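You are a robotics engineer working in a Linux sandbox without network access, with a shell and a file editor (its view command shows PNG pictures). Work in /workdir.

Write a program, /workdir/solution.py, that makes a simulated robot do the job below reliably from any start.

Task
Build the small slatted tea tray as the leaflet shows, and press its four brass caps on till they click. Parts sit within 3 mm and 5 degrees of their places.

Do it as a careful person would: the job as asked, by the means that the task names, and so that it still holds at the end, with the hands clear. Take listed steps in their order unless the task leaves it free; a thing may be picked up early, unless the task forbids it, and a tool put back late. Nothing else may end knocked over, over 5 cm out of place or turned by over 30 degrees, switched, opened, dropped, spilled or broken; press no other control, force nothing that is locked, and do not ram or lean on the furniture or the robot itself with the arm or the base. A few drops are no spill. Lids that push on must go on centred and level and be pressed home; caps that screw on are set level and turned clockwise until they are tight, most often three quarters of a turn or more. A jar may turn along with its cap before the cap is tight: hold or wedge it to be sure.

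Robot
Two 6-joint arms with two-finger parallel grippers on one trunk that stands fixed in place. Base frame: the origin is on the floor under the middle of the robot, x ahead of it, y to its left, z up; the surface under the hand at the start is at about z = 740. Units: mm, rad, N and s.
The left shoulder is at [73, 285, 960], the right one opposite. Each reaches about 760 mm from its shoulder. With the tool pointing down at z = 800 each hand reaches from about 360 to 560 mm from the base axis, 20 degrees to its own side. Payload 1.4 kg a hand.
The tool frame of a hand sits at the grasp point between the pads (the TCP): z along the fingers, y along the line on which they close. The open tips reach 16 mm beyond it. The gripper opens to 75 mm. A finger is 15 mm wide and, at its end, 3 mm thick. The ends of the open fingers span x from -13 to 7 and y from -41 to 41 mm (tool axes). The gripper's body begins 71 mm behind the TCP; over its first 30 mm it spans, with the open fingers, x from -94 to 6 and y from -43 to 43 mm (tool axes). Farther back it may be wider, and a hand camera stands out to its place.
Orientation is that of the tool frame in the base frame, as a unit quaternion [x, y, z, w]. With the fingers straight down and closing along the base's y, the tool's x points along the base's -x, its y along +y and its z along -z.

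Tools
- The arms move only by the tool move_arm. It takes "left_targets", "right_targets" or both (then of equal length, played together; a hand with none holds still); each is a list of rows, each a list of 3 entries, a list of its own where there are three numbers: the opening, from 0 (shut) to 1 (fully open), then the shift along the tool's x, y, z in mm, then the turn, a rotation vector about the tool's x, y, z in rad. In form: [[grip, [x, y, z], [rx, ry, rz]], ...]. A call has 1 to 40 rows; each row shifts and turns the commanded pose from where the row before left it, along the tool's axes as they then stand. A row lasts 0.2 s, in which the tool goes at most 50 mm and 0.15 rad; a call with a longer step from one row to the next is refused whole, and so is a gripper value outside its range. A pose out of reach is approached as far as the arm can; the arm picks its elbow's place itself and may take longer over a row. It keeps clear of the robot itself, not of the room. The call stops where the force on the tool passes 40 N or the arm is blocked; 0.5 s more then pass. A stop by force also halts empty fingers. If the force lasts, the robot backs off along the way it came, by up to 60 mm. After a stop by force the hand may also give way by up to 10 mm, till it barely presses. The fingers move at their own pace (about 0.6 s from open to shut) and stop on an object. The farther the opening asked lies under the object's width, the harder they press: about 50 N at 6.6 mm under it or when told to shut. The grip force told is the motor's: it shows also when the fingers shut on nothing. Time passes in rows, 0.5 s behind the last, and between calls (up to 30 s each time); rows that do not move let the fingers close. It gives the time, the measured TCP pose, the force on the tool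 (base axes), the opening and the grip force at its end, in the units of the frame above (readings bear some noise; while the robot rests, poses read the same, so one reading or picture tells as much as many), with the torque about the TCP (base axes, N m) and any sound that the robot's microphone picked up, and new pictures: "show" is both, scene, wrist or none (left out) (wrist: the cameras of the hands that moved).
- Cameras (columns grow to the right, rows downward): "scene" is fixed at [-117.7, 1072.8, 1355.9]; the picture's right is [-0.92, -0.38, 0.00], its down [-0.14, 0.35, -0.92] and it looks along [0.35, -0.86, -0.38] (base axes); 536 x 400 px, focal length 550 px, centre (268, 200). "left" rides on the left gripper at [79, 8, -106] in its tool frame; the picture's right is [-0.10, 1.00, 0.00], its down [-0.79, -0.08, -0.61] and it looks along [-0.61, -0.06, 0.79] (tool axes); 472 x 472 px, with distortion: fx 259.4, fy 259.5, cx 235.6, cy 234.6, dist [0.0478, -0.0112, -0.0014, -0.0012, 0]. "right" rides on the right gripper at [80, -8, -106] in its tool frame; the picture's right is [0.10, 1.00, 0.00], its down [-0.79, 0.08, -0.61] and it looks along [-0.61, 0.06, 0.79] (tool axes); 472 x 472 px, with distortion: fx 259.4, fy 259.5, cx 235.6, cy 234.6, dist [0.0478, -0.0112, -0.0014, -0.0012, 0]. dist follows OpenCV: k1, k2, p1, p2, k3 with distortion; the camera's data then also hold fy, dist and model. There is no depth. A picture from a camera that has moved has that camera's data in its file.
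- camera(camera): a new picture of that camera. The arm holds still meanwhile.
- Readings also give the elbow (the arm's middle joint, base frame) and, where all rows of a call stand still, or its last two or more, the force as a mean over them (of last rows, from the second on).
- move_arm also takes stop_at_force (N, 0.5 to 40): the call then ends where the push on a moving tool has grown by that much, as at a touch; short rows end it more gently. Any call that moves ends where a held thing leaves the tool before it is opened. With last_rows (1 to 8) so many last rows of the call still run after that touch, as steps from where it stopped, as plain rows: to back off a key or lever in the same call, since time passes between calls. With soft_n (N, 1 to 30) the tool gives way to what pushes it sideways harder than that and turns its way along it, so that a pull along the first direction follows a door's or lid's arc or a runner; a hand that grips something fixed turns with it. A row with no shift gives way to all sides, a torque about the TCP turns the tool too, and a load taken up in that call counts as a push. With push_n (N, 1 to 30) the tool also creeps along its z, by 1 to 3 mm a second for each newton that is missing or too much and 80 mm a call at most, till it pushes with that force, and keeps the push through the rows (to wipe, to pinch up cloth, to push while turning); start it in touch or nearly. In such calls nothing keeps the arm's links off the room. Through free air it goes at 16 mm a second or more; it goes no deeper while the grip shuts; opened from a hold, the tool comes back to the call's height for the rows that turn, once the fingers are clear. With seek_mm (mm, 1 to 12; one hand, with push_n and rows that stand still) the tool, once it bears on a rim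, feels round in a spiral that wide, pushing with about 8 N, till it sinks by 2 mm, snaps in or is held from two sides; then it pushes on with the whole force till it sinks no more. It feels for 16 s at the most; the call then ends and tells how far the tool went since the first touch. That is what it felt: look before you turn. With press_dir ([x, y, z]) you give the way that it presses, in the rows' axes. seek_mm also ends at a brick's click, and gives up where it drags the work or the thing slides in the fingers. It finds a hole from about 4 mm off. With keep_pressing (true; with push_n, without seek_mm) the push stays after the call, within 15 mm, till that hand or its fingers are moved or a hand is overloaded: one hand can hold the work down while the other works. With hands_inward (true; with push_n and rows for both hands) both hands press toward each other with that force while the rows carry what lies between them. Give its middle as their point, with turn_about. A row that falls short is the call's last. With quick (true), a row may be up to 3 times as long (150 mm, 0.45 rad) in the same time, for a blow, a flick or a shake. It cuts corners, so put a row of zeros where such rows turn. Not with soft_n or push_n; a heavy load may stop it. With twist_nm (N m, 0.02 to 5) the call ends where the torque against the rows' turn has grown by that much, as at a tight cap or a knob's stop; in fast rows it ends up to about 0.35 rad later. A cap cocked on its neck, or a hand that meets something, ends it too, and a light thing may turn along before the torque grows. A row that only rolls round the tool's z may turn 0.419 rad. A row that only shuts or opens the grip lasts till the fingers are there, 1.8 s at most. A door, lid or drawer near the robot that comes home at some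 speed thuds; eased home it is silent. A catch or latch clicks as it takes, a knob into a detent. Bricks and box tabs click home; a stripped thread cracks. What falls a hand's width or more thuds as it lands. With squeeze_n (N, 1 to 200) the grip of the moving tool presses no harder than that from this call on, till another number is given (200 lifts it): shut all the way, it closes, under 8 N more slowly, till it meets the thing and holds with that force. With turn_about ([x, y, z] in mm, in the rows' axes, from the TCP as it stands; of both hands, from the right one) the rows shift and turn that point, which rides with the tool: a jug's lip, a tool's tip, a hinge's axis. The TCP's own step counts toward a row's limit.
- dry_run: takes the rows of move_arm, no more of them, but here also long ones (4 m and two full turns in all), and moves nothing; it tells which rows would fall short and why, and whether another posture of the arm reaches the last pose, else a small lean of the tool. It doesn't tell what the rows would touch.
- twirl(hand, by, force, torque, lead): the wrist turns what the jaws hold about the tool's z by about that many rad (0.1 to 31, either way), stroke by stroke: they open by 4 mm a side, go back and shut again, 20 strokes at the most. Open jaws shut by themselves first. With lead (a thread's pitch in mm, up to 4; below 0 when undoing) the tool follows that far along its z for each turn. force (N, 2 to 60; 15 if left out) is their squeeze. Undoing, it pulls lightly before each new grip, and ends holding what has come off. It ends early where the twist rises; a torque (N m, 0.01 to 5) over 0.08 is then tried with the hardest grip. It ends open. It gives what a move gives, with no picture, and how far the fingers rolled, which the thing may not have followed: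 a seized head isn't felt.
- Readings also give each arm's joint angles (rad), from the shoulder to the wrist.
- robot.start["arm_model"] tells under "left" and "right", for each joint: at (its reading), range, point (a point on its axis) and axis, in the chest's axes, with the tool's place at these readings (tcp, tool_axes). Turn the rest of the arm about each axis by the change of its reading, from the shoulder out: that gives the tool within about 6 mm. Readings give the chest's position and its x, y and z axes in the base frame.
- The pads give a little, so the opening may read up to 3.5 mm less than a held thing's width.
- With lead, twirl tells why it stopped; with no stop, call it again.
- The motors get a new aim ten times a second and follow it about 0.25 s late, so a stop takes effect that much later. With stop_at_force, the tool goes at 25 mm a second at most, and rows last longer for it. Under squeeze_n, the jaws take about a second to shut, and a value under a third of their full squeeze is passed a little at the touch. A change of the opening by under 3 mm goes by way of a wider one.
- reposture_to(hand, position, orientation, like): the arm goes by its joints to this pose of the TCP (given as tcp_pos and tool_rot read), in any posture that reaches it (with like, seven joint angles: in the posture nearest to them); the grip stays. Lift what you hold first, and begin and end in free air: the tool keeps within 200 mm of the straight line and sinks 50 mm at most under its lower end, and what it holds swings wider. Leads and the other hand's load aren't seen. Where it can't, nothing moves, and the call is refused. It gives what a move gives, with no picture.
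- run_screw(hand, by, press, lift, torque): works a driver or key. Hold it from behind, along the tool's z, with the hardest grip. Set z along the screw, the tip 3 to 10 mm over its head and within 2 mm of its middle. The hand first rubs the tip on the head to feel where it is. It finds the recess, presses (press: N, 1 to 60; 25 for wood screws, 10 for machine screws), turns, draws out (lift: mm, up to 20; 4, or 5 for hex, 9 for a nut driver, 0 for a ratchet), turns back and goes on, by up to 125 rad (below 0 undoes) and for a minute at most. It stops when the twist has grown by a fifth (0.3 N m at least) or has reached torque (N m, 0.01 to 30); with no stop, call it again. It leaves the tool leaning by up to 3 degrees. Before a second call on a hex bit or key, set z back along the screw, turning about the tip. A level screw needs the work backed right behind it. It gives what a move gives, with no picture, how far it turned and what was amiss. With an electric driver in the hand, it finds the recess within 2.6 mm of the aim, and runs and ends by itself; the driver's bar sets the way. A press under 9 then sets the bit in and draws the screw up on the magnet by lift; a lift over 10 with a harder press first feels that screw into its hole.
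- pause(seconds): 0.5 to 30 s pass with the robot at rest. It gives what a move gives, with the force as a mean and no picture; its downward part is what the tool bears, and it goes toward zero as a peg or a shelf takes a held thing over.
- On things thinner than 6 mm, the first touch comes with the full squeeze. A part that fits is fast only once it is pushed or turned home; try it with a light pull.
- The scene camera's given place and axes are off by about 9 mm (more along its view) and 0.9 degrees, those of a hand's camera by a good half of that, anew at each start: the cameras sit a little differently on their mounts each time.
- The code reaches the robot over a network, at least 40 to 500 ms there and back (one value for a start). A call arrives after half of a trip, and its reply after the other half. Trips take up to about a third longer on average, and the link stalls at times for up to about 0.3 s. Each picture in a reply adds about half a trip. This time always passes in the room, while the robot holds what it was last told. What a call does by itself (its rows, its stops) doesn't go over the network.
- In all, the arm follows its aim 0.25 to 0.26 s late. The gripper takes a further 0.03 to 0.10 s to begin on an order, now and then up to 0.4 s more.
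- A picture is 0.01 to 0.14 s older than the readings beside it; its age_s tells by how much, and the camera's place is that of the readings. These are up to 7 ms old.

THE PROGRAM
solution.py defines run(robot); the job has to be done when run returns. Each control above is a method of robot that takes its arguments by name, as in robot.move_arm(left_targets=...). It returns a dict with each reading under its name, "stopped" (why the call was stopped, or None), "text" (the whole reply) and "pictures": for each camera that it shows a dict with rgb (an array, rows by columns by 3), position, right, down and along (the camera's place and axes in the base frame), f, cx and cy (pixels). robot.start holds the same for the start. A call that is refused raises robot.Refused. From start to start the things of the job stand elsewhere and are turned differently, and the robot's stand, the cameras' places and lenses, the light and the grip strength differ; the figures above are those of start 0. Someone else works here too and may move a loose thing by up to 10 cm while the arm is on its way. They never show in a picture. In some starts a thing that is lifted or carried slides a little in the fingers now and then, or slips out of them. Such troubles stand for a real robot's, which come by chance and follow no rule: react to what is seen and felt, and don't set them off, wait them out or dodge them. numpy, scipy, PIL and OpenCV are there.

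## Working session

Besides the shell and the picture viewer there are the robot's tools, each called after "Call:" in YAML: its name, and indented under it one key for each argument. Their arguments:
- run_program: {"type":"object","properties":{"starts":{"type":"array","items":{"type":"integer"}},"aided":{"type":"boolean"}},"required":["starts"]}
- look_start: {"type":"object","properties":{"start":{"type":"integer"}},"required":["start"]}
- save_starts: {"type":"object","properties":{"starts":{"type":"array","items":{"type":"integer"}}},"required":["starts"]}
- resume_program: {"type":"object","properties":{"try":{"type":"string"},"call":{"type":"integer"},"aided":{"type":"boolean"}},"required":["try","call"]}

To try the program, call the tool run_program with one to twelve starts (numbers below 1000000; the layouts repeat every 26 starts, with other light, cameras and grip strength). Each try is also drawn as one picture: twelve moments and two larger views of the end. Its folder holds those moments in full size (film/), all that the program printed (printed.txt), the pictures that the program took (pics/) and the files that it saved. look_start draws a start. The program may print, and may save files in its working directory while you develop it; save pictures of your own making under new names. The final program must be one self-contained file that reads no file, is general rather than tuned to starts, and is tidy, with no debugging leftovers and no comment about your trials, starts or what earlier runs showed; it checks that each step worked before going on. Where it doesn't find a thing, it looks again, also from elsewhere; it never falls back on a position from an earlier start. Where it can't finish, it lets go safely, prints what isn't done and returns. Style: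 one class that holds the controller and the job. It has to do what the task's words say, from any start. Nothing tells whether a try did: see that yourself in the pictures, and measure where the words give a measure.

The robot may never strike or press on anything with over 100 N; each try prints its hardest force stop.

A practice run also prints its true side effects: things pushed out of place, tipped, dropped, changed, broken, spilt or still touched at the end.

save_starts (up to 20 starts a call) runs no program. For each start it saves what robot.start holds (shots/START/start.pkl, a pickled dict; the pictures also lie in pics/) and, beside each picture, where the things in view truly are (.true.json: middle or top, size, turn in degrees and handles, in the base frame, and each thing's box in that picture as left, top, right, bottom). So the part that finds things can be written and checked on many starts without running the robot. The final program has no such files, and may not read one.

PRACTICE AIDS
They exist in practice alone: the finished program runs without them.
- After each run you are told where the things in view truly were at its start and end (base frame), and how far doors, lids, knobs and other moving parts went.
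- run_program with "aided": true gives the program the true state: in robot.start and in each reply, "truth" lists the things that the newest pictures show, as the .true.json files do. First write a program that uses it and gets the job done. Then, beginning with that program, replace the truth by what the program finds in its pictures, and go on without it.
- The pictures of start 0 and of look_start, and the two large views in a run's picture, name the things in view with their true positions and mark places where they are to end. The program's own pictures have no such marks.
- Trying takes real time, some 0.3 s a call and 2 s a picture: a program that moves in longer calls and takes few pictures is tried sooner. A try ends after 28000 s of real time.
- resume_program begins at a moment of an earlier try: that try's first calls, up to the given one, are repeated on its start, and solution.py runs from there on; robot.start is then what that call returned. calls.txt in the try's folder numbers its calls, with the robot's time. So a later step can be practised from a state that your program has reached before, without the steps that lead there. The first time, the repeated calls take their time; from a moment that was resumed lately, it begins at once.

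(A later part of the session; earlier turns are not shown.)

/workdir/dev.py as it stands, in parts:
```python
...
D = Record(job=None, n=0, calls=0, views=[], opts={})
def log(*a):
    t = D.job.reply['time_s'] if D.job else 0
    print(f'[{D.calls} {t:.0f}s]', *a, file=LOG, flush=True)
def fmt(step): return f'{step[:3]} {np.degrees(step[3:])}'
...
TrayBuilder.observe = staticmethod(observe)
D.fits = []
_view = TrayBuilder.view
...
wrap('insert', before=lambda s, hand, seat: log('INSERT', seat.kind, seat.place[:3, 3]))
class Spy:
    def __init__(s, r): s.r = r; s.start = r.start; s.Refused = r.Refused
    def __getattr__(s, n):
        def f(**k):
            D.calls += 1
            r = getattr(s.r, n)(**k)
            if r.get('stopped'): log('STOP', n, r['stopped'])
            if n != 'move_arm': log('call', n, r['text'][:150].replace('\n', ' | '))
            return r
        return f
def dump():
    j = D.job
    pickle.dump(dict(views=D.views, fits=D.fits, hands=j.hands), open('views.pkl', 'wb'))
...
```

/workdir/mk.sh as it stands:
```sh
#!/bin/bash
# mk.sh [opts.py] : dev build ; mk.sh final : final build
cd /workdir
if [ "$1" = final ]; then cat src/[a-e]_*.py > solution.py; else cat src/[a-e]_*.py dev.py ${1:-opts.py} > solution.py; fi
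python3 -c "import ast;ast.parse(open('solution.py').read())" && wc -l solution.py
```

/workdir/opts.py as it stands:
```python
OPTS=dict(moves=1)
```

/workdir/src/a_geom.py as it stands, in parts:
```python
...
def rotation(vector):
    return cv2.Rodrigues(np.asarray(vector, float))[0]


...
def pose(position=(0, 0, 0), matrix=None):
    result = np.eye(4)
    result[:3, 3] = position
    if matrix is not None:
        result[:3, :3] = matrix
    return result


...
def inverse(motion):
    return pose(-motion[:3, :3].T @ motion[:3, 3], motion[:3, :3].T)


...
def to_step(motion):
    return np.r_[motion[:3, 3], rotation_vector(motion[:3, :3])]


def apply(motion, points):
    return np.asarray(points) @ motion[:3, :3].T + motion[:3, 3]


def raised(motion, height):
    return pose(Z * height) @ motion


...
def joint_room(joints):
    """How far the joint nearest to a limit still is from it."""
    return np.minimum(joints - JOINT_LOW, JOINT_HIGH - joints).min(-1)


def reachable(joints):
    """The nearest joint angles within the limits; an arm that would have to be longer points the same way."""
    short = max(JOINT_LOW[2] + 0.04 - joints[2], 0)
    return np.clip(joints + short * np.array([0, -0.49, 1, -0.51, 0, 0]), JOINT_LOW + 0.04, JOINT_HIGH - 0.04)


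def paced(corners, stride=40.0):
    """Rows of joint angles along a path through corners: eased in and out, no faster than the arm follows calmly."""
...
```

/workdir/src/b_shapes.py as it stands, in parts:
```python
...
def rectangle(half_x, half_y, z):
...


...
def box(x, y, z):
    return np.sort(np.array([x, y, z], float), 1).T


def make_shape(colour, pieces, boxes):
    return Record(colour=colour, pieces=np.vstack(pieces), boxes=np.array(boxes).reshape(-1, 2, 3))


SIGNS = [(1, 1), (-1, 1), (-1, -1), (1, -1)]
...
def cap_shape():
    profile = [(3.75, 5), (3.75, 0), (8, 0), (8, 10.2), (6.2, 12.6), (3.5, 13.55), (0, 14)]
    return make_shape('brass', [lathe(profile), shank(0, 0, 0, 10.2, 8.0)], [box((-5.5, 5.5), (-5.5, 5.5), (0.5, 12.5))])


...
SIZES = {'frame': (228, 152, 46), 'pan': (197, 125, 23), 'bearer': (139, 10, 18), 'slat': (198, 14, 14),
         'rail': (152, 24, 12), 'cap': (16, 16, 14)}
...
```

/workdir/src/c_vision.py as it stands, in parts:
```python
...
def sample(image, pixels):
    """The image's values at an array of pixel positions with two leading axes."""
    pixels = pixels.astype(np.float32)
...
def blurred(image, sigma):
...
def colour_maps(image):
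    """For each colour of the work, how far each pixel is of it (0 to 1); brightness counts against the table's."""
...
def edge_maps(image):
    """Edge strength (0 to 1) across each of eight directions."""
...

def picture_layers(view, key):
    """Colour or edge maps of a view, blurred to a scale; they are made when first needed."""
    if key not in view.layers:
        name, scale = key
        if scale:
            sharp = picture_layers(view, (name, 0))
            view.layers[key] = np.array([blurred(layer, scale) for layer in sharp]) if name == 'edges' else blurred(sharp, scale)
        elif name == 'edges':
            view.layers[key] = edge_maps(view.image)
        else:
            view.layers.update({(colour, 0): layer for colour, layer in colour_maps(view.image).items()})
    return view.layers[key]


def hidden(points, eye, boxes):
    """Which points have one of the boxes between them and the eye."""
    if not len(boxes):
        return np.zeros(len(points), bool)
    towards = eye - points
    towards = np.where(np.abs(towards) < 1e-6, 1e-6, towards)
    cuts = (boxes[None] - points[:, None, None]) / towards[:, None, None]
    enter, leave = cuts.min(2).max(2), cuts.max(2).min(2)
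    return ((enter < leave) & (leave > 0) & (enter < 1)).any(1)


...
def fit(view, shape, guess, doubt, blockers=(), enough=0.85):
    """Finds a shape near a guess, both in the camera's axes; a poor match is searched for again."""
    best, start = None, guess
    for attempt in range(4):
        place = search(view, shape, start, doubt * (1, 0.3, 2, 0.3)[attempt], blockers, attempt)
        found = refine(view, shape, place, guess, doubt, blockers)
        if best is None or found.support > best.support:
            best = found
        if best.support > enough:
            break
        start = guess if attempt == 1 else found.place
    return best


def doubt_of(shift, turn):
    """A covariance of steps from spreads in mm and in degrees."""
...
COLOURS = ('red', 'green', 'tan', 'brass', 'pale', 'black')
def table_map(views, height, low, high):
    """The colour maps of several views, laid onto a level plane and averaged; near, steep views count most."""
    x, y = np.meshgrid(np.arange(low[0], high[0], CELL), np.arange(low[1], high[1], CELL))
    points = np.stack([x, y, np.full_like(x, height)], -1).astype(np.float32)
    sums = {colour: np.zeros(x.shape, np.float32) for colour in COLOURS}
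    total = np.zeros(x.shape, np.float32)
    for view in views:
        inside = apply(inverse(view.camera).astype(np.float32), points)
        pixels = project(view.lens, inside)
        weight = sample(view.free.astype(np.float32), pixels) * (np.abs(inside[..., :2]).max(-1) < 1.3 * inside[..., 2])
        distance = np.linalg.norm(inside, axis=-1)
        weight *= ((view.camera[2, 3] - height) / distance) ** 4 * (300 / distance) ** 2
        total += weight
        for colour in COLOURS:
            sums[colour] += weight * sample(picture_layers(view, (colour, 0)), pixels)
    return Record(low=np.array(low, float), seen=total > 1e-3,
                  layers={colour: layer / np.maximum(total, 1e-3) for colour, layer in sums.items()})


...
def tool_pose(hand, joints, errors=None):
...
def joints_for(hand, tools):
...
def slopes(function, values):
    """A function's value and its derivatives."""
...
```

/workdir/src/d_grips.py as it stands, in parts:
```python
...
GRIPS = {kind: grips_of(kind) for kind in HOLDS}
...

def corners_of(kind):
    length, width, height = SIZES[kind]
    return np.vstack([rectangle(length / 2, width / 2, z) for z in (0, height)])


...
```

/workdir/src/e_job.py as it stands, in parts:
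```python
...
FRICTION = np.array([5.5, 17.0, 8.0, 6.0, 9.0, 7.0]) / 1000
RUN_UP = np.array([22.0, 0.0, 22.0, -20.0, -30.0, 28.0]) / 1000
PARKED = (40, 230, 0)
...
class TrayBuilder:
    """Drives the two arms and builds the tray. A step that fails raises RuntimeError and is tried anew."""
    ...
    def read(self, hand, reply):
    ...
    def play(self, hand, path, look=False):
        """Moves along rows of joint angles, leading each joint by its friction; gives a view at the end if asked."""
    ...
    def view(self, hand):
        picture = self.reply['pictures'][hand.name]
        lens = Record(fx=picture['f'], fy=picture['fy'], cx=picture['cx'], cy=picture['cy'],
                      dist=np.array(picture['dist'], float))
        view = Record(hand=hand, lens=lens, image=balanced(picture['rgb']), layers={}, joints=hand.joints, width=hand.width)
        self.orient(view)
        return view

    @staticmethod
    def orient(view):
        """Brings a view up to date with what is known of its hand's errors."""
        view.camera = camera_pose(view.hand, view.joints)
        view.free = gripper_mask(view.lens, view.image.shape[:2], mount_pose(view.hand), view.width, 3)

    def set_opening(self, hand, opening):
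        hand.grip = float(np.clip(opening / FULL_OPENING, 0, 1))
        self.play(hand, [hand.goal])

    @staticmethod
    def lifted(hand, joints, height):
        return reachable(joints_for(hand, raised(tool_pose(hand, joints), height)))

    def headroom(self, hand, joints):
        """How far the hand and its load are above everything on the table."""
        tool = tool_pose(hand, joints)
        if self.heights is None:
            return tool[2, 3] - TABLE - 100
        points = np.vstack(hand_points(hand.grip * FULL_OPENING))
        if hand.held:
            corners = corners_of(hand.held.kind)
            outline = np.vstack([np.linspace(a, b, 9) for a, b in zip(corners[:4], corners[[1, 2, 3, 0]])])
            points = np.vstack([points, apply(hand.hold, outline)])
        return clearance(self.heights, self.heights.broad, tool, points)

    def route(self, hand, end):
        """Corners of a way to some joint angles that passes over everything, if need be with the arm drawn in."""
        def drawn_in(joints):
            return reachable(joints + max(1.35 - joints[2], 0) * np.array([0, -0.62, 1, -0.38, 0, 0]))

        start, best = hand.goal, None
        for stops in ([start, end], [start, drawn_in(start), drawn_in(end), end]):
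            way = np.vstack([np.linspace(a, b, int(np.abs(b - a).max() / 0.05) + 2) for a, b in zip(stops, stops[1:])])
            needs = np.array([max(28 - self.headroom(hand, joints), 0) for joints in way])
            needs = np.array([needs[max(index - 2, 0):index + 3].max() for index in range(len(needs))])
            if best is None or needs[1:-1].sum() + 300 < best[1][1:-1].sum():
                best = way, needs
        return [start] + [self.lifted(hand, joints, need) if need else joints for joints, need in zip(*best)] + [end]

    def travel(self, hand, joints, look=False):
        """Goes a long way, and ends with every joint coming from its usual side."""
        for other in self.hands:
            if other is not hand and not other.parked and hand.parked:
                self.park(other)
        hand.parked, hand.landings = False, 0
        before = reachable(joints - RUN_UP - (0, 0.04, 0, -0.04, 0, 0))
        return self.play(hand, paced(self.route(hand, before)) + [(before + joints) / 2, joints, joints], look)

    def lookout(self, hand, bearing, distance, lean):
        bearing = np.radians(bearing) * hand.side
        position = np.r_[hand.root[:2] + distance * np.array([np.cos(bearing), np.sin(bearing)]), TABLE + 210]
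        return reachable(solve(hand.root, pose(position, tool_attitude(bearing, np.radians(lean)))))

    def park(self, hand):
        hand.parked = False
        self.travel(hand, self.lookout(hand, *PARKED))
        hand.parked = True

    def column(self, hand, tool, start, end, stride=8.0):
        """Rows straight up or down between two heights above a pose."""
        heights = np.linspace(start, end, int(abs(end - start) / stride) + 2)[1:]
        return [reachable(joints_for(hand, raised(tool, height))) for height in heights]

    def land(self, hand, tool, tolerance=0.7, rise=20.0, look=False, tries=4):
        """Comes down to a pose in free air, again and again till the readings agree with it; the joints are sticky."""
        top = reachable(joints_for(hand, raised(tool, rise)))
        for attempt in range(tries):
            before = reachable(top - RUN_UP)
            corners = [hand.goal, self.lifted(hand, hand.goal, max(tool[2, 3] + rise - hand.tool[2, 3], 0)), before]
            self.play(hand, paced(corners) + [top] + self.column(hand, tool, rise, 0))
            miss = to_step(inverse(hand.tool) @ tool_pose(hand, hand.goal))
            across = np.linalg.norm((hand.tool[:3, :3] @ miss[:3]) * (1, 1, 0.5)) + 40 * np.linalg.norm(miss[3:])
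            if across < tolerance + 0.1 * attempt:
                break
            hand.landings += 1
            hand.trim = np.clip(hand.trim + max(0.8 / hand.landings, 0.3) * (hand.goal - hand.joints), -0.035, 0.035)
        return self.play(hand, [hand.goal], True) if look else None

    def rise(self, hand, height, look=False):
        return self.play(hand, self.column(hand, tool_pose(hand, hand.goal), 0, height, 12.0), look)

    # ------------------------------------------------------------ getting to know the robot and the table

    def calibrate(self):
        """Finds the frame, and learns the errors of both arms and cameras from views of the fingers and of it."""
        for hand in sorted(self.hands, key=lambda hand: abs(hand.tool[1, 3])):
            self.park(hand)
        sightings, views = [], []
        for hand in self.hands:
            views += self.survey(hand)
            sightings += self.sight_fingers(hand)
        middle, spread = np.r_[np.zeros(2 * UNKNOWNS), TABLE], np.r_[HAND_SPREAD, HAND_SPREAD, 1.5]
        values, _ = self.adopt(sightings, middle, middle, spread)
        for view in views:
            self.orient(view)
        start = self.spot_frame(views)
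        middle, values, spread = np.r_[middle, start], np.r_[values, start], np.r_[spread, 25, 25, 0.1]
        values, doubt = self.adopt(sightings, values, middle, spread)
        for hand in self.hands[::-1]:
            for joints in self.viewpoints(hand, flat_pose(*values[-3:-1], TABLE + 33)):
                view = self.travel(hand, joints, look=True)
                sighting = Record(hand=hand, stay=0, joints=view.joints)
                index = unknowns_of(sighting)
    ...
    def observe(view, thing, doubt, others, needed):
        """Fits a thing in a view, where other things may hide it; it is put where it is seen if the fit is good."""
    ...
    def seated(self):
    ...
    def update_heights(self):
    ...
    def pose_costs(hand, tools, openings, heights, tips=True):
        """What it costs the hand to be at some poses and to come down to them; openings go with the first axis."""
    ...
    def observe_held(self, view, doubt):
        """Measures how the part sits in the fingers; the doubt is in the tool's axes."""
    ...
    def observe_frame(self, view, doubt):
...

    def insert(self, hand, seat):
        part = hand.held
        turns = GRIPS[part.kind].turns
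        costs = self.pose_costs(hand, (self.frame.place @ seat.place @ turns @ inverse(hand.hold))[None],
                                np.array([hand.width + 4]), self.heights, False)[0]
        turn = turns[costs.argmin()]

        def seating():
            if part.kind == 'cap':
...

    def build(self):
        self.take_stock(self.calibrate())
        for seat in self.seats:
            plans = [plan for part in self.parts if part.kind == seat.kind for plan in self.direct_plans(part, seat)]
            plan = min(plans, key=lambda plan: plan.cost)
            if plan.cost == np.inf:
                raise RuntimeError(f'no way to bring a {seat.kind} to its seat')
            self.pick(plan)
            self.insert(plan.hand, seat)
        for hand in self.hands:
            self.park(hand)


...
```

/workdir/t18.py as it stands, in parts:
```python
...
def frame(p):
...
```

```bash
cd /workdir; tail -3 runs/021_start6/log.txt | cut -c1-200; tail -5 runs/021_start6/printed.txt; tail -2 runs/021_start6/calls.txt | cut -c1-200; ls runs/021_start6; free -m; nproc; for s in 12; do grep -E "TRY|joints|FRAME" runs/021_start$s/log.txt | sed 's/^\[[^]]*\] //' | tr -s ' ' | paste -sd' ' | sed 's/ FRAME/\nF/g' | cut -c1-200 | head -25; done
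```

```text
[48 141s] stock pan[544, -388, 744]:1.76 slat[308, 224, 746]:2.14 slat[351, 224, 745]:2.13 slat[439, 224, 745]:2.13 slat[227, 298, 738]:2.12 slat[395, 222, 747]:1.92 slat[481, 296, 746]:1.81 rail[330,
[48 141s] frame [407.6 -32.  740.1] 24.051478249387397
[48 141s] PICK bearer left cost 0.2 at [525.3 223.4 747.9] tool [ 1.9 -0.  20. ] z [-12.   0.] spot None
48 140.7 s move_arm
49 146.1 s move_arm
calls.txt
film
film.png
log.txt
pics
printed.txt
solution.py
               total        used        free      shared  buff/cache   available
Mem:            3984         246        3823          13          77        3737
Swap:              0           0           0
2
joints [-1. 1. 1.1 1.1 0. -0.9]
F 0.6 -0.1 TRY a 0 (1, -1) [66.4 0.9 -0.5 1.5 8.8] [73.7 2.1 0.1 2.2 6.8] [73.1 1.6 0.1 1.4 0.1] [72.8 6.3 -1.1 7.8 -2.2] [70.7 3.5 0.7 4.2 -0. ] | [1.2 1.1 0.3]
F 0.1 0.1 TRY b 0 (1, -1) [66.5 1.8 -1.9 2.2 8.2] [74.1 1.8 -0.2 1.5 7.1] [72.6 0.2 -0.5 0.7 -0.1] [73.4 5.3 -1.7 6.8 -2.9] [70.8 3.2 1.4 3.4 0.2] | [1.4 1.7 0.8]
F 0.2 0.2 TRY c 0 (1, -1) [68.1 2. -2.1 2.3 7.4] [74.4 3.4 -1.1 3.3 6. ] [73.9 3. -1.2 2.9 -1.3] [72.9 6.9 -3. 7.6 -3. ] [70.5 3. 0.2 4.1 -1. ] | [ 1. 1.4 -0.4]
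F 0.2 -0.0 TRY d 2 (1, -1) [68.1 1.3 -2.8 1.4 6.9] [73.9 3.6 -1.6 3.1 5.1] [73.8 3.4 -1.9 3.6 -2.7] [73.2 7.6 -4.2 7.4 -4.2] [ 69.1 4.3 -14.3 4.5 -13.9] | [ -0.3 0.3 -17.4]
F 0.7 0.0 TRY a 2 (-1, -1) [67.6 1.7 -0.9 1. 8.4] [70.8 0.9 -1. 0.6 6. ] [70.5 1.5 -0.8 1.4 -1.8] [68.6 5.7 -1.7 5.8 -2.3] [ 70.2 3.9 -13.1 3.8 -14.3] | [ -0.7 0.8 -19.6]
F 0.2 0.0 TRY b 2 (-1, -1) [67.3 2.5 -2.1 2. 7.4] [70.5 1.4 -1.6 0.9 5.3] [70.6 2. -2. 1.8 -2.8] [68.3 4.7 -2.7 5.7 -3.5] [ 69.8 3.5 -9.9 3.4 -10.4] | [ -0.5 1.1 -18.4]
F 0.2 -0.2 TRY c 0 (-1, -1) [67.1 1.6 -3. 0.9 6.7] [72.4 1.8 -2.8 1.3 4. ] [72.6 2.8 -1.1 2.2 -1.9] [70.4 8.5 -2.4 7. -2.6] [71.1 4.1 -0.8 2.7 -0.7] | [-1.6 1.6 -0.8]
F 1.3 -0.4 TRY d 0 (-1, -1) [67.1 2.5 -2.5 1.9 6.7] [71.9 1.8 -2.8 1. 4.2] [71.7 2.3 -2.5 2.4 -3.3] [70. 7.1 -3.9 7. -4.3] [70.2 3.8 -1.3 2.8 -0.8] | [-0.7 1.6 -1. ]
F 1.0 -0.4 TRY a 2 (1, -1) [67.4 1. -1.2 1.5 8.1] [73.9 2.7 -0.6 2.2 6.1] [73. 1.9 -0.9 2.3 -1.3] [73.1 7.2 -2.6 6.8 -3. ] [ 69. 4.5 -11.8 5. -10.8] | [ -0.6 -0.3 -21.1]
F 0.5 -0.1 TRY b 2 (1, -1) [68.6 2.2 -2.9 2.5 6.5] [73.9 2.7 -1.7 2.1 6.1] [72.7 1.9 -1.8 2. -2.1] [73.2 6.1 -3.5 5.8 -3.7] [ 69.2 4. -12.1 4.3 -11.5] | [ -0.3 1. -19.3]
F 0.8 -0.0 TRY c 2 (1, -1) [67.4 1.1 -1.8 1.9 7.8] [74.3 2.9 -0.8 2.7 5.3] [72.7 1.6 -1.2 1.8 -1.7] [72.7 8.4 -4.1 8.2 -3.8] [ 69.8 4.3 -13. 4.7 -13. ] | [ 0.2 0.3 -18.7]
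F 0.4 0.1 TRY d 2 (1, -1) [67.8 0.9 -2.7 1.1 6.5] [73.9 3.1 -2.1 2.7 5.2] [73.9 3. -2.4 3.5 -2.6] [73.2 7.3 -4.9 7.2 -4.3] [ 70.5 3.8 -10.2 4.1 -10.3] | [ -0.2 0.4 -19.1]
F 0.4 -0.0 TRY a 0 (-1, -1) [65.8 1.8 -1.4 1.5 8.2] [71.4 -0. -0.7 -0.8 6.8] [71.2 0.5 -0.9 0.8 -1.7] [68.9 6.2 -2. 4.3 -1.8] [70.4 4.3 -0.6 2.9 -0.6] | [-0.9 1.4 -0.6]
F 0.8 -0.2 TRY b 0 (-1, -1) [66.9 1.9 -3.6 1. 5.6] [70.5 1.2 -3.6 0.2 4.7] [70.1 2. -2. 1. -1.9] [67.8 6.2 -3.7 4.2 -2.6] [68.9 1.8 0.2 1.1 0.6] | [0.7 3.5 0.5]
F 0.5 0.0 TRY c 0 (-1, -1) [66.8 2.2 -2.2 2. 7.5] [72.5 1.5 -1.5 0.4 4.9] [72.6 2.3 -1.1 2. -2.9] [70.3 7.3 -2.6 6.3 -3.3] [70. 3.6 -0.5 2.4 -0.2] | [-0.5 2. -0.3]
F 1.1 -0.4 TRY d 0 (-1, -1) [66.9 1.8 -2. 0.6 7.4] [72.5 1.4 -2.1 0.5 4.3] [72.8 2.3 -1.6 2.1 -2.9] [70.5 7.3 -3.5 6.1 -3.9] [71.6 3.8 -0.5 2.3 -0.2] | [-2. 1.9 -0.3]
F 1.4 -0.7 TRY a 2 (1, -1) [66.6 1. -2.5 2.2 7.2] [73.9 1.3 -1.3 1.7 5.7] [72.5 0.7 -0.9 1.5 -1.2] [72.7 7. -2.9 7.3 -3.2] [ 69.4 3.3 -12.6 4.3 -11.7] | [ -0.2 0.5 -18.7]
F 0.2 0.2 TRY b 2 (1, -1) [66.5 0.8 -3. 2.2 6.7] [73.7 2.7 -2.9 3.1 4.2] [72.5 1.9 -2.6 2.3 -2.6] [72.4 6.7 -4.3 6.3 -4. ] [ 69.7 3.7 -10.2 4.1 -9.4] | [ -1. -0.2 -22.2]
F 0.5 -0.0 TRY c 2 (1, -1) [68.2 1.3 -2.1 2.1 7.9] [74.1 3.8 -2. 3.9 5.7] [73.9 3.6 -2. 3.9 -1.7] [72.3 8.2 -5.5 8.2 -4.8] [ 70. 3.7 -13.3 4.8 -13. ] | [ -0.3 0.3 -19.1]
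F 0.1 0.2 TRY d 0 (1, -1) [67.8 1.5 -2.2 2.1 7.8] [74.1 3.3 -1.5 3.8 5.8] [73.9 3. -1.5 4.3 -1.6] [73. 5.4 -3.2 5.7 -2.4] [70.8 3.5 0.4 4.4 -0.3] | [1.4 1. 0.1]
F 0.5 0.1 TRY a 0 (-1, -1) [66.5 1.6 -1. 0.5 8.3] [71.4 0.4 -0.7 -1.1 6.2] [71.1 0.8 -0.4 0.5 -1.8] [69.1 4.9 -1.7 4.7 -2.7] [69.6 4. 0.2 2.9 -0.1] | [-0.1 1.5 0.1]
F 0.3 -0.2 TRY b 0 (-1, -1) [66.4 1.7 -2.2 0.4 7.4] [70.8 0.2 -1.2 -1.4 5.5] [70.4 0.8 -1. -0.5 -2.1] [68.1 5.2 -2.8 3.1 -2.9] [69.4 4.4 0.2 2.5 0.1] | [0.2 1.5 0.2]
F 0.4 -0.0 TRY c 0 (-1, -1) [67.1 2.3 -1.7 1. 7. ] [72.7 1. -1.3 -0.9 5.4] [72.5 1.5 -0.5 0.5 -2.2] [70.2 8. -2.6 5. -3.2] [70.3 3.7 -0.2 1.4 -0. ] | [-0.8 2.4 -0.1]
F 0.9 -0.5 TRY d 0 (-1, -1) [67.5 2.2 -1.5 0.5 7.4] [71.9 0.7 -2.1 -1. 3.8] [71.8 1.2 -1.5 0.1 -2.3] [69.9 7.3 -3.4 5.1 -3.8] [70.6 4.4 -0.8 1.7 -0.8] | [-1. 1.9 -0.8]
```

```bash
cd /workdir
python3 - <<'EOF'
import re
p='src/c_vision.py';s=open(p).read()
a=s.index("def picture_layers(view, key):");b=s.index("def hidden(")
s=s[:a]+'''def picture_layers(view, key):
    """Colour or edge maps of a view, blurred to a scale; they are made when first needed."""
    if key not in view.layers:
        name, scale = key
        if scale:
            sharp = picture_layers(view, (name, 0))
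            view.layers[key] = np.array([blurred(layer, scale) for layer in sharp]) if name == 'edges' else blurred(sharp, scale)
        elif name == 'edges':
            view.layers[key] = edge_maps(view.image)
        else:
            view.layers.update({(colour, 0): layer for colour, layer in colour_maps(view.image).items()})
    return view.layers[key]


'''+s[b:]
s=s.replace('''    best, start = None, guess
    for attempt in range(4):''','''    best, start = None, guess
    doubt = doubt * np.outer(shape.telling, shape.telling) + 1e-9 * np.eye(6)
    for attempt in range(4):''')
s=s.replace('''        start = guess if attempt == 1 else found.place
    return best''','''        start = guess if attempt == 1 else found.place
    view.layers = {}
    return best''')
s=s.replace('''            sums[colour] += weight * sample(picture_layers(view, (colour, 0)), pixels)
''','''            sums[colour] += weight * sample(layers[colour], pixels)
''').replace('''        total += weight
        for colour in COLOURS:''','''        total += weight
        layers = colour_maps(view.image)
        for colour in COLOURS:''')
open(p,'w').write(s)
p='src/b_shapes.py';s=open(p).read()
s=s.replace('''def make_shape(colour, pieces, boxes):
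    return Record(colour=colour, pieces=np.vstack(pieces), boxes=np.array(boxes).reshape(-1, 2, 3))''','''def make_shape(colour, pieces, boxes, round_about=None):
    """Telling marks those of the six ways to move that change what is seen."""
    return Record(colour=colour, pieces=np.vstack(pieces), boxes=np.array(boxes).reshape(-1, 2, 3),
                  telling=np.r_[1, 1, 1, 1 - (0 * Z if round_about is None else round_about)])''')
s=s.replace("[box((-5.5, 5.5), (-5.5, 5.5), (0.5, 12.5))])","[box((-5.5, 5.5), (-5.5, 5.5), (0.5, 12.5))], Z)")
open(p,'w').write(s)

p='src/d_grips.py';s=open(p).read()
s=s.replace('''def corners_of(kind):''','''# How a part is felt into its seat, stage by stage. One bottom corner, the toe, leads. A stage gives the toe's offset
# from the seat's mouth (along, across, up), the part's roll and pitch in degrees, the force that the toe is to exert
# (along, across, up) and that of the other end (across, up). A tilted part has room to spare in a tight opening.
STIR = [(x, y, -2, 0, 0, 0, 0, -0.4, 0, -0.4) for x, y in ((0, 0), (2.5, 0), (0, 2.5), (-3, 0), (0, -2.5), (2.5, 0), (0, 0))]
ENTRIES = {'pan': [(0, 0, -4, 0, 0, 0, 0, 0, 0, 0), (0, 0, -12, 0, 0, 0, 0, -0.5, 0, -0.5)],
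           'bearer': [(-2.7, -3, -4.6, 20, 4, 0, 0, 0, 0, 0),
                      (-2.7, -3, -4.6, 20, 4, 0, 0, -0.7, 0, 0),
                      (1.5, -2.5, -4.6, 20, 4, 0, 0, -0.7, 0, 0),
                      (1.5, -2.5, -4.6, 20, 3, 1.7, 0, -0.7, 0, 0),
                      (1.5, -2.5, -4.6, 20, 0, 1.7, 0, -0.7, 0, -0.7),
                      (0.5, -0.5, -4.6, 20, 0, 0.7, 2.2, -0.8, 0.5, -0.8),
                      (0, -0.5, -4.6, 17, 0, 0.3, 0.7, -0.8, 2.4, -0.8),
                      (0, 0, -5, 12, 0, 0, 2, -0.8, 1, -0.8),
                      (0, 0, -5.5, 7, 0, 0, 1, -0.8, 2.2, -0.8),
                      (0, 0, -7, 0, 0, 0, 1.2, -1, 1.2, -1),
                      (0, 0, -11, 0, 0, 0, 0, -0.7, 0, -0.7)],
           'slat': [(-3.5, 0, -4.5, 0, 3, 0, 0, 0, 0, 0),
                    (1, 0, -4.5, 0, 2.5, 0.8, 0, 0, 0, 0),
                    (1, 0, -5, 0, 0, 0.8, 0, -0.3, 0, -0.3),
                    (0, 0, -8, 0, 0, 0, 0, -0.4, 0, -0.4),
                    (0, 2.5, -9, 0, 0, 0, 0.3, -0.4, 0.3, -0.4),
                    (0, -2.5, -10, 0, 0, 0, -0.3, -0.4, -0.3, -0.4),
                    (0, 0, -14, 0, 0, 0, 0, -0.8, 0, -0.8)],
           'rail': STIR + [(0, 0, -11, 0, 0, 0, 0, -0.7, 0, -0.7)],
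           'cap': STIR + [(0, 0, -4, 0, 0, 0, 0, -0.8, 0, -0.8)]}
ENTERED = {'pan': 7.0, 'bearer': 5.5, 'slat': 10.5, 'rail': 5.5, 'cap': 2.0}
AIMS = [(0, 0), (0, 0), (1.5, 0), (-1.5, 0), (0, 1.2), (0, -1.2), (2.8, 0), (-2.8, 0), (1, 1), (-1, -1), (1, -1), (-1, 1)]


def corners_of(kind):''')
open(p,'w').write(s.rstrip()+'\n')

p='src/e_job.py';s=open(p).read()
s=s.replace("RUN_UP =","STIFFNESS = np.array([80.0, 80.0, 80.0, 10.0, 10.0, 10.0]) * 1000\nRUN_UP =",1)
a=s.index("    def insert(self, hand, seat):");b=s.index("    def build(self):")
s=s[:a]+'''    @staticmethod
    def loaded(hand, tool, loads):
        """The joint angles to ask for so that the soft arm, held at a pose, exerts forces at points of the tool."""
        joints = joints_for(hand, tool)
        torques = sum(slopes(lambda angles: apply(tool_pose(hand, angles), point), joints)[1].T @ force
                      for point, force in loads)
        return joints + torques / STIFFNESS

    def insert(self, hand, seat):
        part, turns = hand.held, GRIPS[seat.kind].turns
        costs = self.pose_costs(hand, (self.frame.place @ seat.place @ turns @ inverse(hand.hold))[None],
                                np.array([hand.width + 4]), self.heights, False)[0]
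        mouth = raised(seat.place @ turns[costs.argmin()], seat.entry)

        def over(height):
            return raised(self.frame.place @ mouth @ inverse(hand.hold), height)

        above = over(45)
        if part.kind == 'pan':
            above[:3, 3] += self.frame.place[:3, 1] * 65 * np.sign(self.frame.place[:3, 1] @ (hand.root - above[:3, 3]))
        view = self.travel(hand, reachable(joints_for(hand, above)), look=True)
        self.observe_held(view, doubt_of((2, 0.3, 2), (0.3, 2, 0.3)))
        self.observe_frame(view, doubt_of((3, 3, 2), (0.4, 0.4, 1.0)))
        self.play(hand, paced([hand.goal, reachable(joints_for(hand, over(35)))]))
        for attempt, aim in enumerate(AIMS):
            view = self.land(hand, over(16 if part.kind == 'cap' else 8), 1.5, look=True, tries=1)
            self.observe_held(view, doubt_of((1, 0.3, 1), (0.3, 1.5, 0.3)))
            self.observe_frame(view, self.frame.doubt + (doubt_of(2.5, 1.2) if attempt else doubt_of(1.0, 0.3)))
            offset = self.enter(hand, self.frame.place @ mouth, aim, attempt)
            if offset is not None:
                break
            self.play(hand, self.column(hand, over(0), 0, 12))
        else:
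            raise RuntimeError(f'the {part.kind} does not go in')
        tool = self.frame.place @ mouth @ pose((*offset[:2], -seat.entry)) @ inverse(hand.hold)
        if part.kind == 'cap':
            self.press(hand, tool)
        else:
            self.play(hand, self.column(hand, tool, seat.entry + offset[2], -1, 3.0))
        self.set_opening(hand, SIZES[part.kind][1] + 4 if part.kind == 'slat' else hand.width + 10)
        hand.held = None
        self.parts = [other for other in self.parts if other is not part]
        view = self.rise(hand, 50, look=True)
        self.observe_frame(view, self.frame.doubt + doubt_of(2.0, 1.0))
        part.place = self.frame.place @ seat.place
        self.observe(view, part, doubt_of((0.6, 0.6, 3), (1, 2, 0.3)), [self.frame] + self.seated(), 0.5)
        seat.filled = True
        self.update_heights()

    def enter(self, hand, mouth, aim, attempt):
        """One try at feeling the held part into the mouth of its seat; gives its offset from there if it went in."""
        kind = hand.held.kind
        stages = np.array(ENTRIES[kind], float)
        if not stages[:, 3:5].any():
            stages[:, :2] += aim
        half = np.array(SIZES[kind]) * (0.5, 0.5, 0)

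        def row(stage, a, b):
            toe, heel = half * (a, b, 1), half * (-a, b, 1)
            tilt = rotation(Y * np.radians(stage[4]) * a) @ rotation(-X * np.radians(stage[3]) * b)
            place = mouth @ pose(toe + stage[:3] * (a, b, 1) - tilt @ toe, tilt)
            return self.loaded(hand, place @ inverse(hand.hold),
                               [(apply(hand.hold, toe), mouth[:3, :3] @ (stage[5:8] * (a, b, 1))),
                                (apply(hand.hold, heel), mouth[:3, :3] @ (0, stage[8] * b, stage[9]))])

        rooms = [min(joint_room(np.array([row(stage, *signs) for stage in stages])).min(), 0.1) for signs in SIGNS]
        choice = [signs for signs, room in zip(SIGNS, rooms) if room > max(rooms) - 0.03]
        signs = choice[attempt % len(choice)] if stages[:, 3:5].any() else SIGNS[0]
        start = tool_pose(hand, row(stages[0] * (np.arange(10) < 5), *signs))
        drop = 3 - stages[0, 2]
        self.land(hand, raised(start, drop), 1.0, tries=3)
        self.play(hand, self.column(hand, start, drop, 0, 4.0)
                  + [row(stage, *signs) for pair in zip(stages, stages[1:]) for stage in np.linspace(*pair, 4)[1:]])
        reached = inverse(mouth) @ hand.tool @ hand.hold
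        depth = -apply(reached, rectangle(*half))[:, 2].max()
        self.note(kind, attempt, signs, reached, depth)
        return reached[:3, 3] if depth > ENTERED[kind] else None

    def note(self, *a):
        pass

    def press(self, hand, tool):
        point = apply(hand.hold, Z * 4)
        view = self.play(hand, [hand.goal], look=True)
        self.observe_frame(view, self.frame.doubt + doubt_of(2.0, 1.0))
        self.note('seen', (inverse(self.frame.place) @ hand.tool @ hand.hold)[:3, 3])
        last = 2
        for force in (10, 16, 22, 27, 32, 36):
            self.play(hand, [self.loaded(hand, raised(tool, 2), [(point, -Z * push)]) for push in np.linspace(last, force, 5)[1:]])
            self.note('press', force, (inverse(self.frame.place) @ hand.tool @ hand.hold)[:3, 3], self.reply[hand.name + '_contact_force'])
            last = force
            if 'click' in self.reply['text']:
                break
        self.play(hand, [self.loaded(hand, tool, [(point, -Z * push)]) for push in np.linspace(last, 1, 10)[1:]])

'''+s[b:]
open(p,'w').write(s)

p='dev.py';s=open(p).read()
s=s.replace('''class Spy:''','''def note(self, *a):
    log('NOTE', *[fmt(to_step(x)) if getattr(x, 'shape', 0) == (4, 4) else np.round(x, 1) if isinstance(x, float) else x for x in a])
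TrayBuilder.note = note
class Spy:''')
s=s.replace('''            if r.get('stopped'): log''','''            odd = [l for l in r['text'].splitlines() if not l.startswith(('left_', 'right_', 'time_s', 'chest', 'stopped')) and 'picture' not in l]
            if odd and n == 'move_arm': log('TEXT', ' | '.join(odd)[:200])
            if r.get('stopped'): log''')
s=s.replace("    dump()\n","    dump()\n    import resource; log('MEM', resource.getrusage(0).ru_maxrss // 1024, 'cpu', round(_t.process_time()))\n")
open(p,'w').write(s)
EOF
echo "OPTS=dict()" > opts.py; ./mk.sh
```

```text
1491 solution.py
```

Call:
run_program:
  starts: [5,8,6]
  aided: true

```text
start 5: the program crashed; ended at 4 s after 1 calls; force stops 0; side effects: none; picture: runs/022_start5/film.png
truly, at the start (base frame, mm): tea tray frame middle [392.0, 1.0, 773.0], turned 176.0 degrees; small drip pan middle [484.0, -387.0, 759.0], turned 61.0 degrees; tray slat middle [215.0, 220.0, 755.0], turned -90.0 degrees; tray slat middle [258.0, 220.0, 755.0], turned -90.0 degrees; tray slat middle [331.0, 250.0, 755.0], turned 87.0 degrees; tray slat middle [387.0, 220.0, 755.0], turned -90.0 degrees; tray slat middle [438.0, 292.0, 755.0], turned -87.0 degrees; notched bearer middle [479.0, 228.0, 757.0], turned 92.0 degrees; end rail middle [239.0, -509.0, 746.0], turned 160.0 degrees; notched bearer middle [525.0, 292.0, 757.0], turned -73.0 degrees; end rail middle [227.0, -370.0, 754.0], turned 179.0 degrees; brass cap middle [358.0, -212.0, 755.0], turned 55.0 degrees; brass cap middle [437.0, -110.0, 747.0], turned 77.0 degrees; brass cap middle [449.0, -170.0, 747.0], turned 115.0 degrees; brass cap middle [211.0, -143.0, 747.0], turned -108.0 degrees; slat board middle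 [365.0, 220.0, 744.0], turned -90.0 degrees
truly, at the end (base frame, mm): tea tray frame middle [392.0, 1.0, 773.0], turned 176.0 degrees; small drip pan middle [484.0, -387.0, 759.0], turned 61.0 degrees; tray slat middle [215.0, 220.0, 755.0], turned -90.0 degrees; tray slat middle [258.0, 220.0, 755.0], turned -90.0 degrees; tray slat middle [331.0, 250.0, 755.0], turned 87.0 degrees; tray slat middle [387.0, 220.0, 755.0], turned -90.0 degrees; tray slat middle [438.0, 292.0, 755.0], turned -87.0 degrees; notched bearer middle [479.0, 228.0, 757.0], turned 92.0 degrees; end rail middle [239.0, -509.0, 746.0], turned 160.0 degrees; notched bearer middle [525.0, 292.0, 757.0], turned -73.0 degrees; end rail middle [227.0, -370.0, 754.0], turned 179.0 degrees; brass cap middle [358.0, -212.0, 755.0], turned 55.0 degrees; brass cap middle [437.0, -110.0, 747.0], turned 77.0 degrees; brass cap middle [449.0, -170.0, 747.0], turned 115.0 degrees; brass cap middle [211.0, -143.0, 747.0], turned -108.0 degrees; bamboo washing basket middle [400.0, 600.0, 777.0], turned -90.0 degrees
Traceback (most recent call last):
  File "solution.py", line 1485, in run
    OPTS.get('main', TrayBuilder.build)(job)
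    ~~~~~~~~~~~~~~~~~~~~~~~~~~~~~~~~~~~^^^^^
  File "solution.py", line 1380, in build
    self.take_stock(self.calibrate())
                    ~~~~~~~~~~~~~~^^
  File "solution.py", line 1063, in calibrate
    self.park(hand)
    ~~~~~~~~~^^^^^^
  File "solution.py", line 1032, in park
    self.travel(hand, self.lookout(hand, *PARKED))
    ~~~~~~~~~~~^^^^^^^^^^^^^^^^^^^^^^^^^^^^^^^^^^^
  File "solution.py", line 1023, in travel
    return self.play(hand, paced(self.route(hand, before)) + [(before + joints) / 2, joints, joints], look)
           ~~~~~~~~~^^^^^^^^^^^^^^^^^^^^^^^^^^^^^^^^^^^^^^^^^^^^^^^^^^^^^^^^^^^^^^^^^^^^^^^^^^^^^^^^^^^^^^^
  File "solution.py", line 1444, in g
    r = f(self, *a, **k)
  File "solution.py", line 953, in play
    self.read(hand, self.robot.move_arm(**{hand.name + '_targets': batch}, show=show))
                    ~~~~~~~~~~~~~~~~~~~^^^^^^^^^^^^^^^^^^^^^^^^^^^^^^^^^^^^^^^^^^^^^^
  File "solution.py", line 1473, in f
    if odd and n == 'move_arm': log('TEXT', ' | '.join(odd)[:200])
                                ~~~^^^^^^^^^^^^^^^^^^^^^^^^^^^^^^^
  File "solution.py", line 1402, in log
    t = D.job.reply['time_s'] if D.job else 0
        ~~~~~~~~~~~^^^^^^^^^^
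TypeError: 'NoneType' object is not subscriptable

During handling of the above exception, another exception occurred:

Traceback (most recent call last):
  File "solution.py", line 1487, in run
    log(traceback.format_exc()); print(traceback.format_exc()[-300:])
    ~~~^^^^^^^^^^^^^^^^^^^^^^^^
  File "solution.py", line 1402, in log
    t = D.job.reply['time_s'] if D.job else 0
        ~~~~~~~~~~~^^^^^^^^^^
TypeError: 'NoneType' object is not subscriptable

start 8: the program crashed; ended at 5 s after 1 calls; force stops 0; side effects: none; picture: runs/022_start8/film.png
truly, at the start (base frame, mm): tea tray frame middle [401.0, 5.0, 773.0], turned 125.0 degrees; small drip pan middle [540.0, -260.0, 759.0], turned -90.0 degrees; tray slat middle [315.0, 270.0, 755.0], turned -90.0 degrees; tray slat middle [358.0, 270.0, 755.0], turned -90.0 degrees; tray slat middle [401.0, 270.0, 755.0], turned -90.0 degrees; tray slat middle [444.0, 270.0, 755.0], turned -90.0 degrees; tray slat middle [487.0, 270.0, 755.0], turned -90.0 degrees; tray slat middle [530.0, 270.0, 755.0], turned -90.0 degrees; notched bearer middle [579.0, 45.0, 749.0], turned -86.0 degrees; end rail middle [440.0, -234.0, 754.0], turned -94.0 degrees; notched bearer middle [630.0, 354.0, 757.0], turned -89.0 degrees; end rail middle [379.0, -260.0, 754.0], turned -90.0 degrees; brass cap middle [434.0, -403.0, 747.0], turned -40.0 degrees; brass cap middle [330.0, -407.0, 747.0], turned -140.0 degrees; brass cap middle [346.0, -257.0, 755.0], turned -81.0 degrees; brass cap middle [281.0, -402.0, 747.0], turned -109.0 degrees
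truly, at the end (base frame, mm): tea tray frame middle [401.0, 5.0, 773.0], turned 125.0 degrees; small drip pan middle [540.0, -260.0, 759.0], turned -90.0 degrees; tray slat middle [315.0, 270.0, 755.0], turned -90.0 degrees; tray slat middle [358.0, 270.0, 755.0], turned -90.0 degrees; tray slat middle [401.0, 270.0, 755.0], turned -90.0 degrees; tray slat middle [444.0, 270.0, 755.0], turned -90.0 degrees; tray slat middle [487.0, 270.0, 755.0], turned -90.0 degrees; tray slat middle [530.0, 270.0, 755.0], turned -90.0 degrees; notched bearer middle [579.0, 45.0, 749.0], turned -86.0 degrees; end rail middle [440.0, -234.0, 754.0], turned -94.0 degrees; notched bearer middle [630.0, 354.0, 757.0], turned -89.0 degrees; end rail middle [379.0, -260.0, 754.0], turned -90.0 degrees; brass cap middle [434.0, -403.0, 747.0], turned -40.0 degrees; brass cap middle [330.0, -407.0, 747.0], turned -140.0 degrees; brass cap middle [346.0, -257.0, 755.0], turned -81.0 degrees; brass cap middle [281.0, -402.0, 747.0], turned -109.0 degrees
Traceback (most recent call last):
  File "solution.py", line 1485, in run
    OPTS.get('main', TrayBuilder.build)(job)
    ~~~~~~~~~~~~~~~~~~~~~~~~~~~~~~~~~~~^^^^^
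  File "solution.py", line 1380, in build
    self.take_stock(self.calibrate())
                    ~~~~~~~~~~~~~~^^
  File "solution.py", line 1063, in calibrate
    self.park(hand)
    ~~~~~~~~~^^^^^^
  File "solution.py", line 1032, in park
    self.travel(hand, self.lookout(hand, *PARKED))
    ~~~~~~~~~~~^^^^^^^^^^^^^^^^^^^^^^^^^^^^^^^^^^^
  File "solution.py", line 1023, in travel
    return self.play(hand, paced(self.route(hand, before)) + [(before + joints) / 2, joints, joints], look)
           ~~~~~~~~~^^^^^^^^^^^^^^^^^^^^^^^^^^^^^^^^^^^^^^^^^^^^^^^^^^^^^^^^^^^^^^^^^^^^^^^^^^^^^^^^^^^^^^^
  File "solution.py", line 1444, in g
    r = f(self, *a, **k)
  File "solution.py", line 953, in play
    self.read(hand, self.robot.move_arm(**{hand.name + '_targets': batch}, show=show))
                    ~~~~~~~~~~~~~~~~~~~^^^^^^^^^^^^^^^^^^^^^^^^^^^^^^^^^^^^^^^^^^^^^^
  File "solution.py", line 1473, in f
    if odd and n == 'move_arm': log('TEXT', ' | '.join(odd)[:200])
                                ~~~^^^^^^^^^^^^^^^^^^^^^^^^^^^^^^^
  File "solution.py", line 1402, in log
    t = D.job.reply['time_s'] if D.job else 0
        ~~~~~~~~~~~^^^^^^^^^^
TypeError: 'NoneType' object is not subscriptable

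During handling of the above exception, another exception occurred:

Traceback (most recent call last):
  File "solution.py", line 1487, in run
    log(traceback.format_exc()); print(traceback.format_exc()[-300:])
    ~~~^^^^^^^^^^^^^^^^^^^^^^^^
  File "solution.py", line 1402, in log
    t = D.job.reply['time_s'] if D.job else 0
        ~~~~~~~~~~~^^^^^^^^^^
TypeError: 'NoneType' object is not subscriptable

start 6: the program crashed; ended at 4 s after 1 calls; force stops 0; side effects: none; picture: runs/022_start6/film.png
truly, at the start (base frame, mm): tea tray frame middle [406.0, -33.0, 773.0], turned 24.0 degrees; small drip pan middle [541.0, -386.0, 759.0], turned 45.0 degrees; tray slat middle [228.0, 292.0, 747.0], turned -89.0 degrees; tray slat middle [308.0, 220.0, 755.0], turned -90.0 degrees; tray slat middle [351.0, 220.0, 755.0], turned -90.0 degrees; tray slat middle [394.0, 220.0, 755.0], turned -90.0 degrees; tray slat middle [437.0, 220.0, 755.0], turned -90.0 degrees; tray slat middle [479.0, 291.0, 755.0], turned -93.0 degrees; notched bearer middle [523.0, 220.0, 757.0], turned -90.0 degrees; end rail middle [331.0, -196.0, 754.0], turned 3.0 degrees; notched bearer middle [617.0, 223.0, 754.0], turned -160.0 degrees; end rail middle [329.0, -310.0, 754.0], turned -90.0 degrees; brass cap middle [235.0, -68.0, 747.0], turned -58.0 degrees; brass cap middle [281.0, -369.0, 755.0], turned -163.0 degrees; brass cap middle [346.0, -490.0, 747.0], turned -154.0 degrees; pan board middle [410.0, -310.0, 744.0], turned -90.0 degrees
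truly, at the end (base frame, mm): tea tray frame middle [406.0, -33.0, 773.0], turned 24.0 degrees; small drip pan middle [541.0, -386.0, 759.0], turned 45.0 degrees; tray slat middle [228.0, 292.0, 747.0], turned -89.0 degrees; tray slat middle [308.0, 220.0, 755.0], turned -90.0 degrees; tray slat middle [351.0, 220.0, 755.0], turned -90.0 degrees; tray slat middle [394.0, 220.0, 755.0], turned -90.0 degrees; tray slat middle [437.0, 220.0, 755.0], turned -90.0 degrees; tray slat middle [479.0, 291.0, 755.0], turned -93.0 degrees; notched bearer middle [523.0, 220.0, 757.0], turned -90.0 degrees; end rail middle [331.0, -196.0, 754.0], turned 3.0 degrees; notched bearer middle [617.0, 223.0, 754.0], turned -160.0 degrees; end rail middle [329.0, -310.0, 754.0], turned -90.0 degrees; brass cap middle [235.0, -68.0, 747.0], turned -58.0 degrees; brass cap middle [281.0, -369.0, 755.0], turned -163.0 degrees; brass cap middle [346.0, -490.0, 747.0], turned -154.0 degrees; pan board middle [410.0, -310.0, 744.0], turned -90.0 degrees
Traceback (most recent call last):
  File "solution.py", line 1485, in run
    OPTS.get('main', TrayBuilder.build)(job)
    ~~~~~~~~~~~~~~~~~~~~~~~~~~~~~~~~~~~^^^^^
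  File "solution.py", line 1380, in build
    self.take_stock(self.calibrate())
                    ~~~~~~~~~~~~~~^^
  File "solution.py", line 1063, in calibrate
    self.park(hand)
    ~~~~~~~~~^^^^^^
  File "solution.py", line 1032, in park
    self.travel(hand, self.lookout(hand, *PARKED))
    ~~~~~~~~~~~^^^^^^^^^^^^^^^^^^^^^^^^^^^^^^^^^^^
  File "solution.py", line 1023, in travel
    return self.play(hand, paced(self.route(hand, before)) + [(before + joints) / 2, joints, joints], look)
           ~~~~~~~~~^^^^^^^^^^^^^^^^^^^^^^^^^^^^^^^^^^^^^^^^^^^^^^^^^^^^^^^^^^^^^^^^^^^^^^^^^^^^^^^^^^^^^^^
  File "solution.py", line 1444, in g
    r = f(self, *a, **k)
  File "solution.py", line 953, in play
    self.read(hand, self.robot.move_arm(**{hand.name + '_targets': batch}, show=show))
                    ~~~~~~~~~~~~~~~~~~~^^^^^^^^^^^^^^^^^^^^^^^^^^^^^^^^^^^^^^^^^^^^^^
  File "solution.py", line 1473, in f
    if odd and n == 'move_arm': log('TEXT', ' | '.join(odd)[:200])
                                ~~~^^^^^^^^^^^^^^^^^^^^^^^^^^^^^^^
  File "solution.py", line 1402, in log
    t = D.job.reply['time_s'] if D.job else 0
        ~~~~~~~~~~~^^^^^^^^^^
TypeError: 'NoneType' object is not subscriptable

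During handling of the above exception, another exception occurred:

Traceback (most recent call last):
  File "solution.py", line 1487, in run
    log(traceback.format_exc()); print(traceback.format_exc()[-300:])
    ~~~^^^^^^^^^^^^^^^^^^^^^^^^
  File "solution.py", line 1402, in log
    t = D.job.reply['time_s'] if D.job else 0
        ~~~~~~~~~~~^^^^^^^^^^
TypeError: 'NoneType' object is not subscriptable
```

```bash
cd /workdir && python3 - <<'EOF'
p='dev.py';s=open(p).read()
s=s.replace("if D.job else 0","if D.job and D.job.reply else 0")
s=s.replace("if odd and n == 'move_arm': log('TEXT', ' | '.join(odd)[:200])","odd = [l for l in odd if l not in D.odd or 'sound' in l or 'click' in l]; D.odd.update(odd)\n            if odd and n == 'move_arm': log('TEXT', ' | '.join(odd)[:200])")
s=s.replace("D.fits = []","D.fits = []; D.odd = set()")
s=s.replace("print(traceback.format_exc()[-300:])","print(traceback.format_exc()[-120:])")
open(p,'w').write(s)
EOF
./mk.sh
```

```text
1492 solution.py
```

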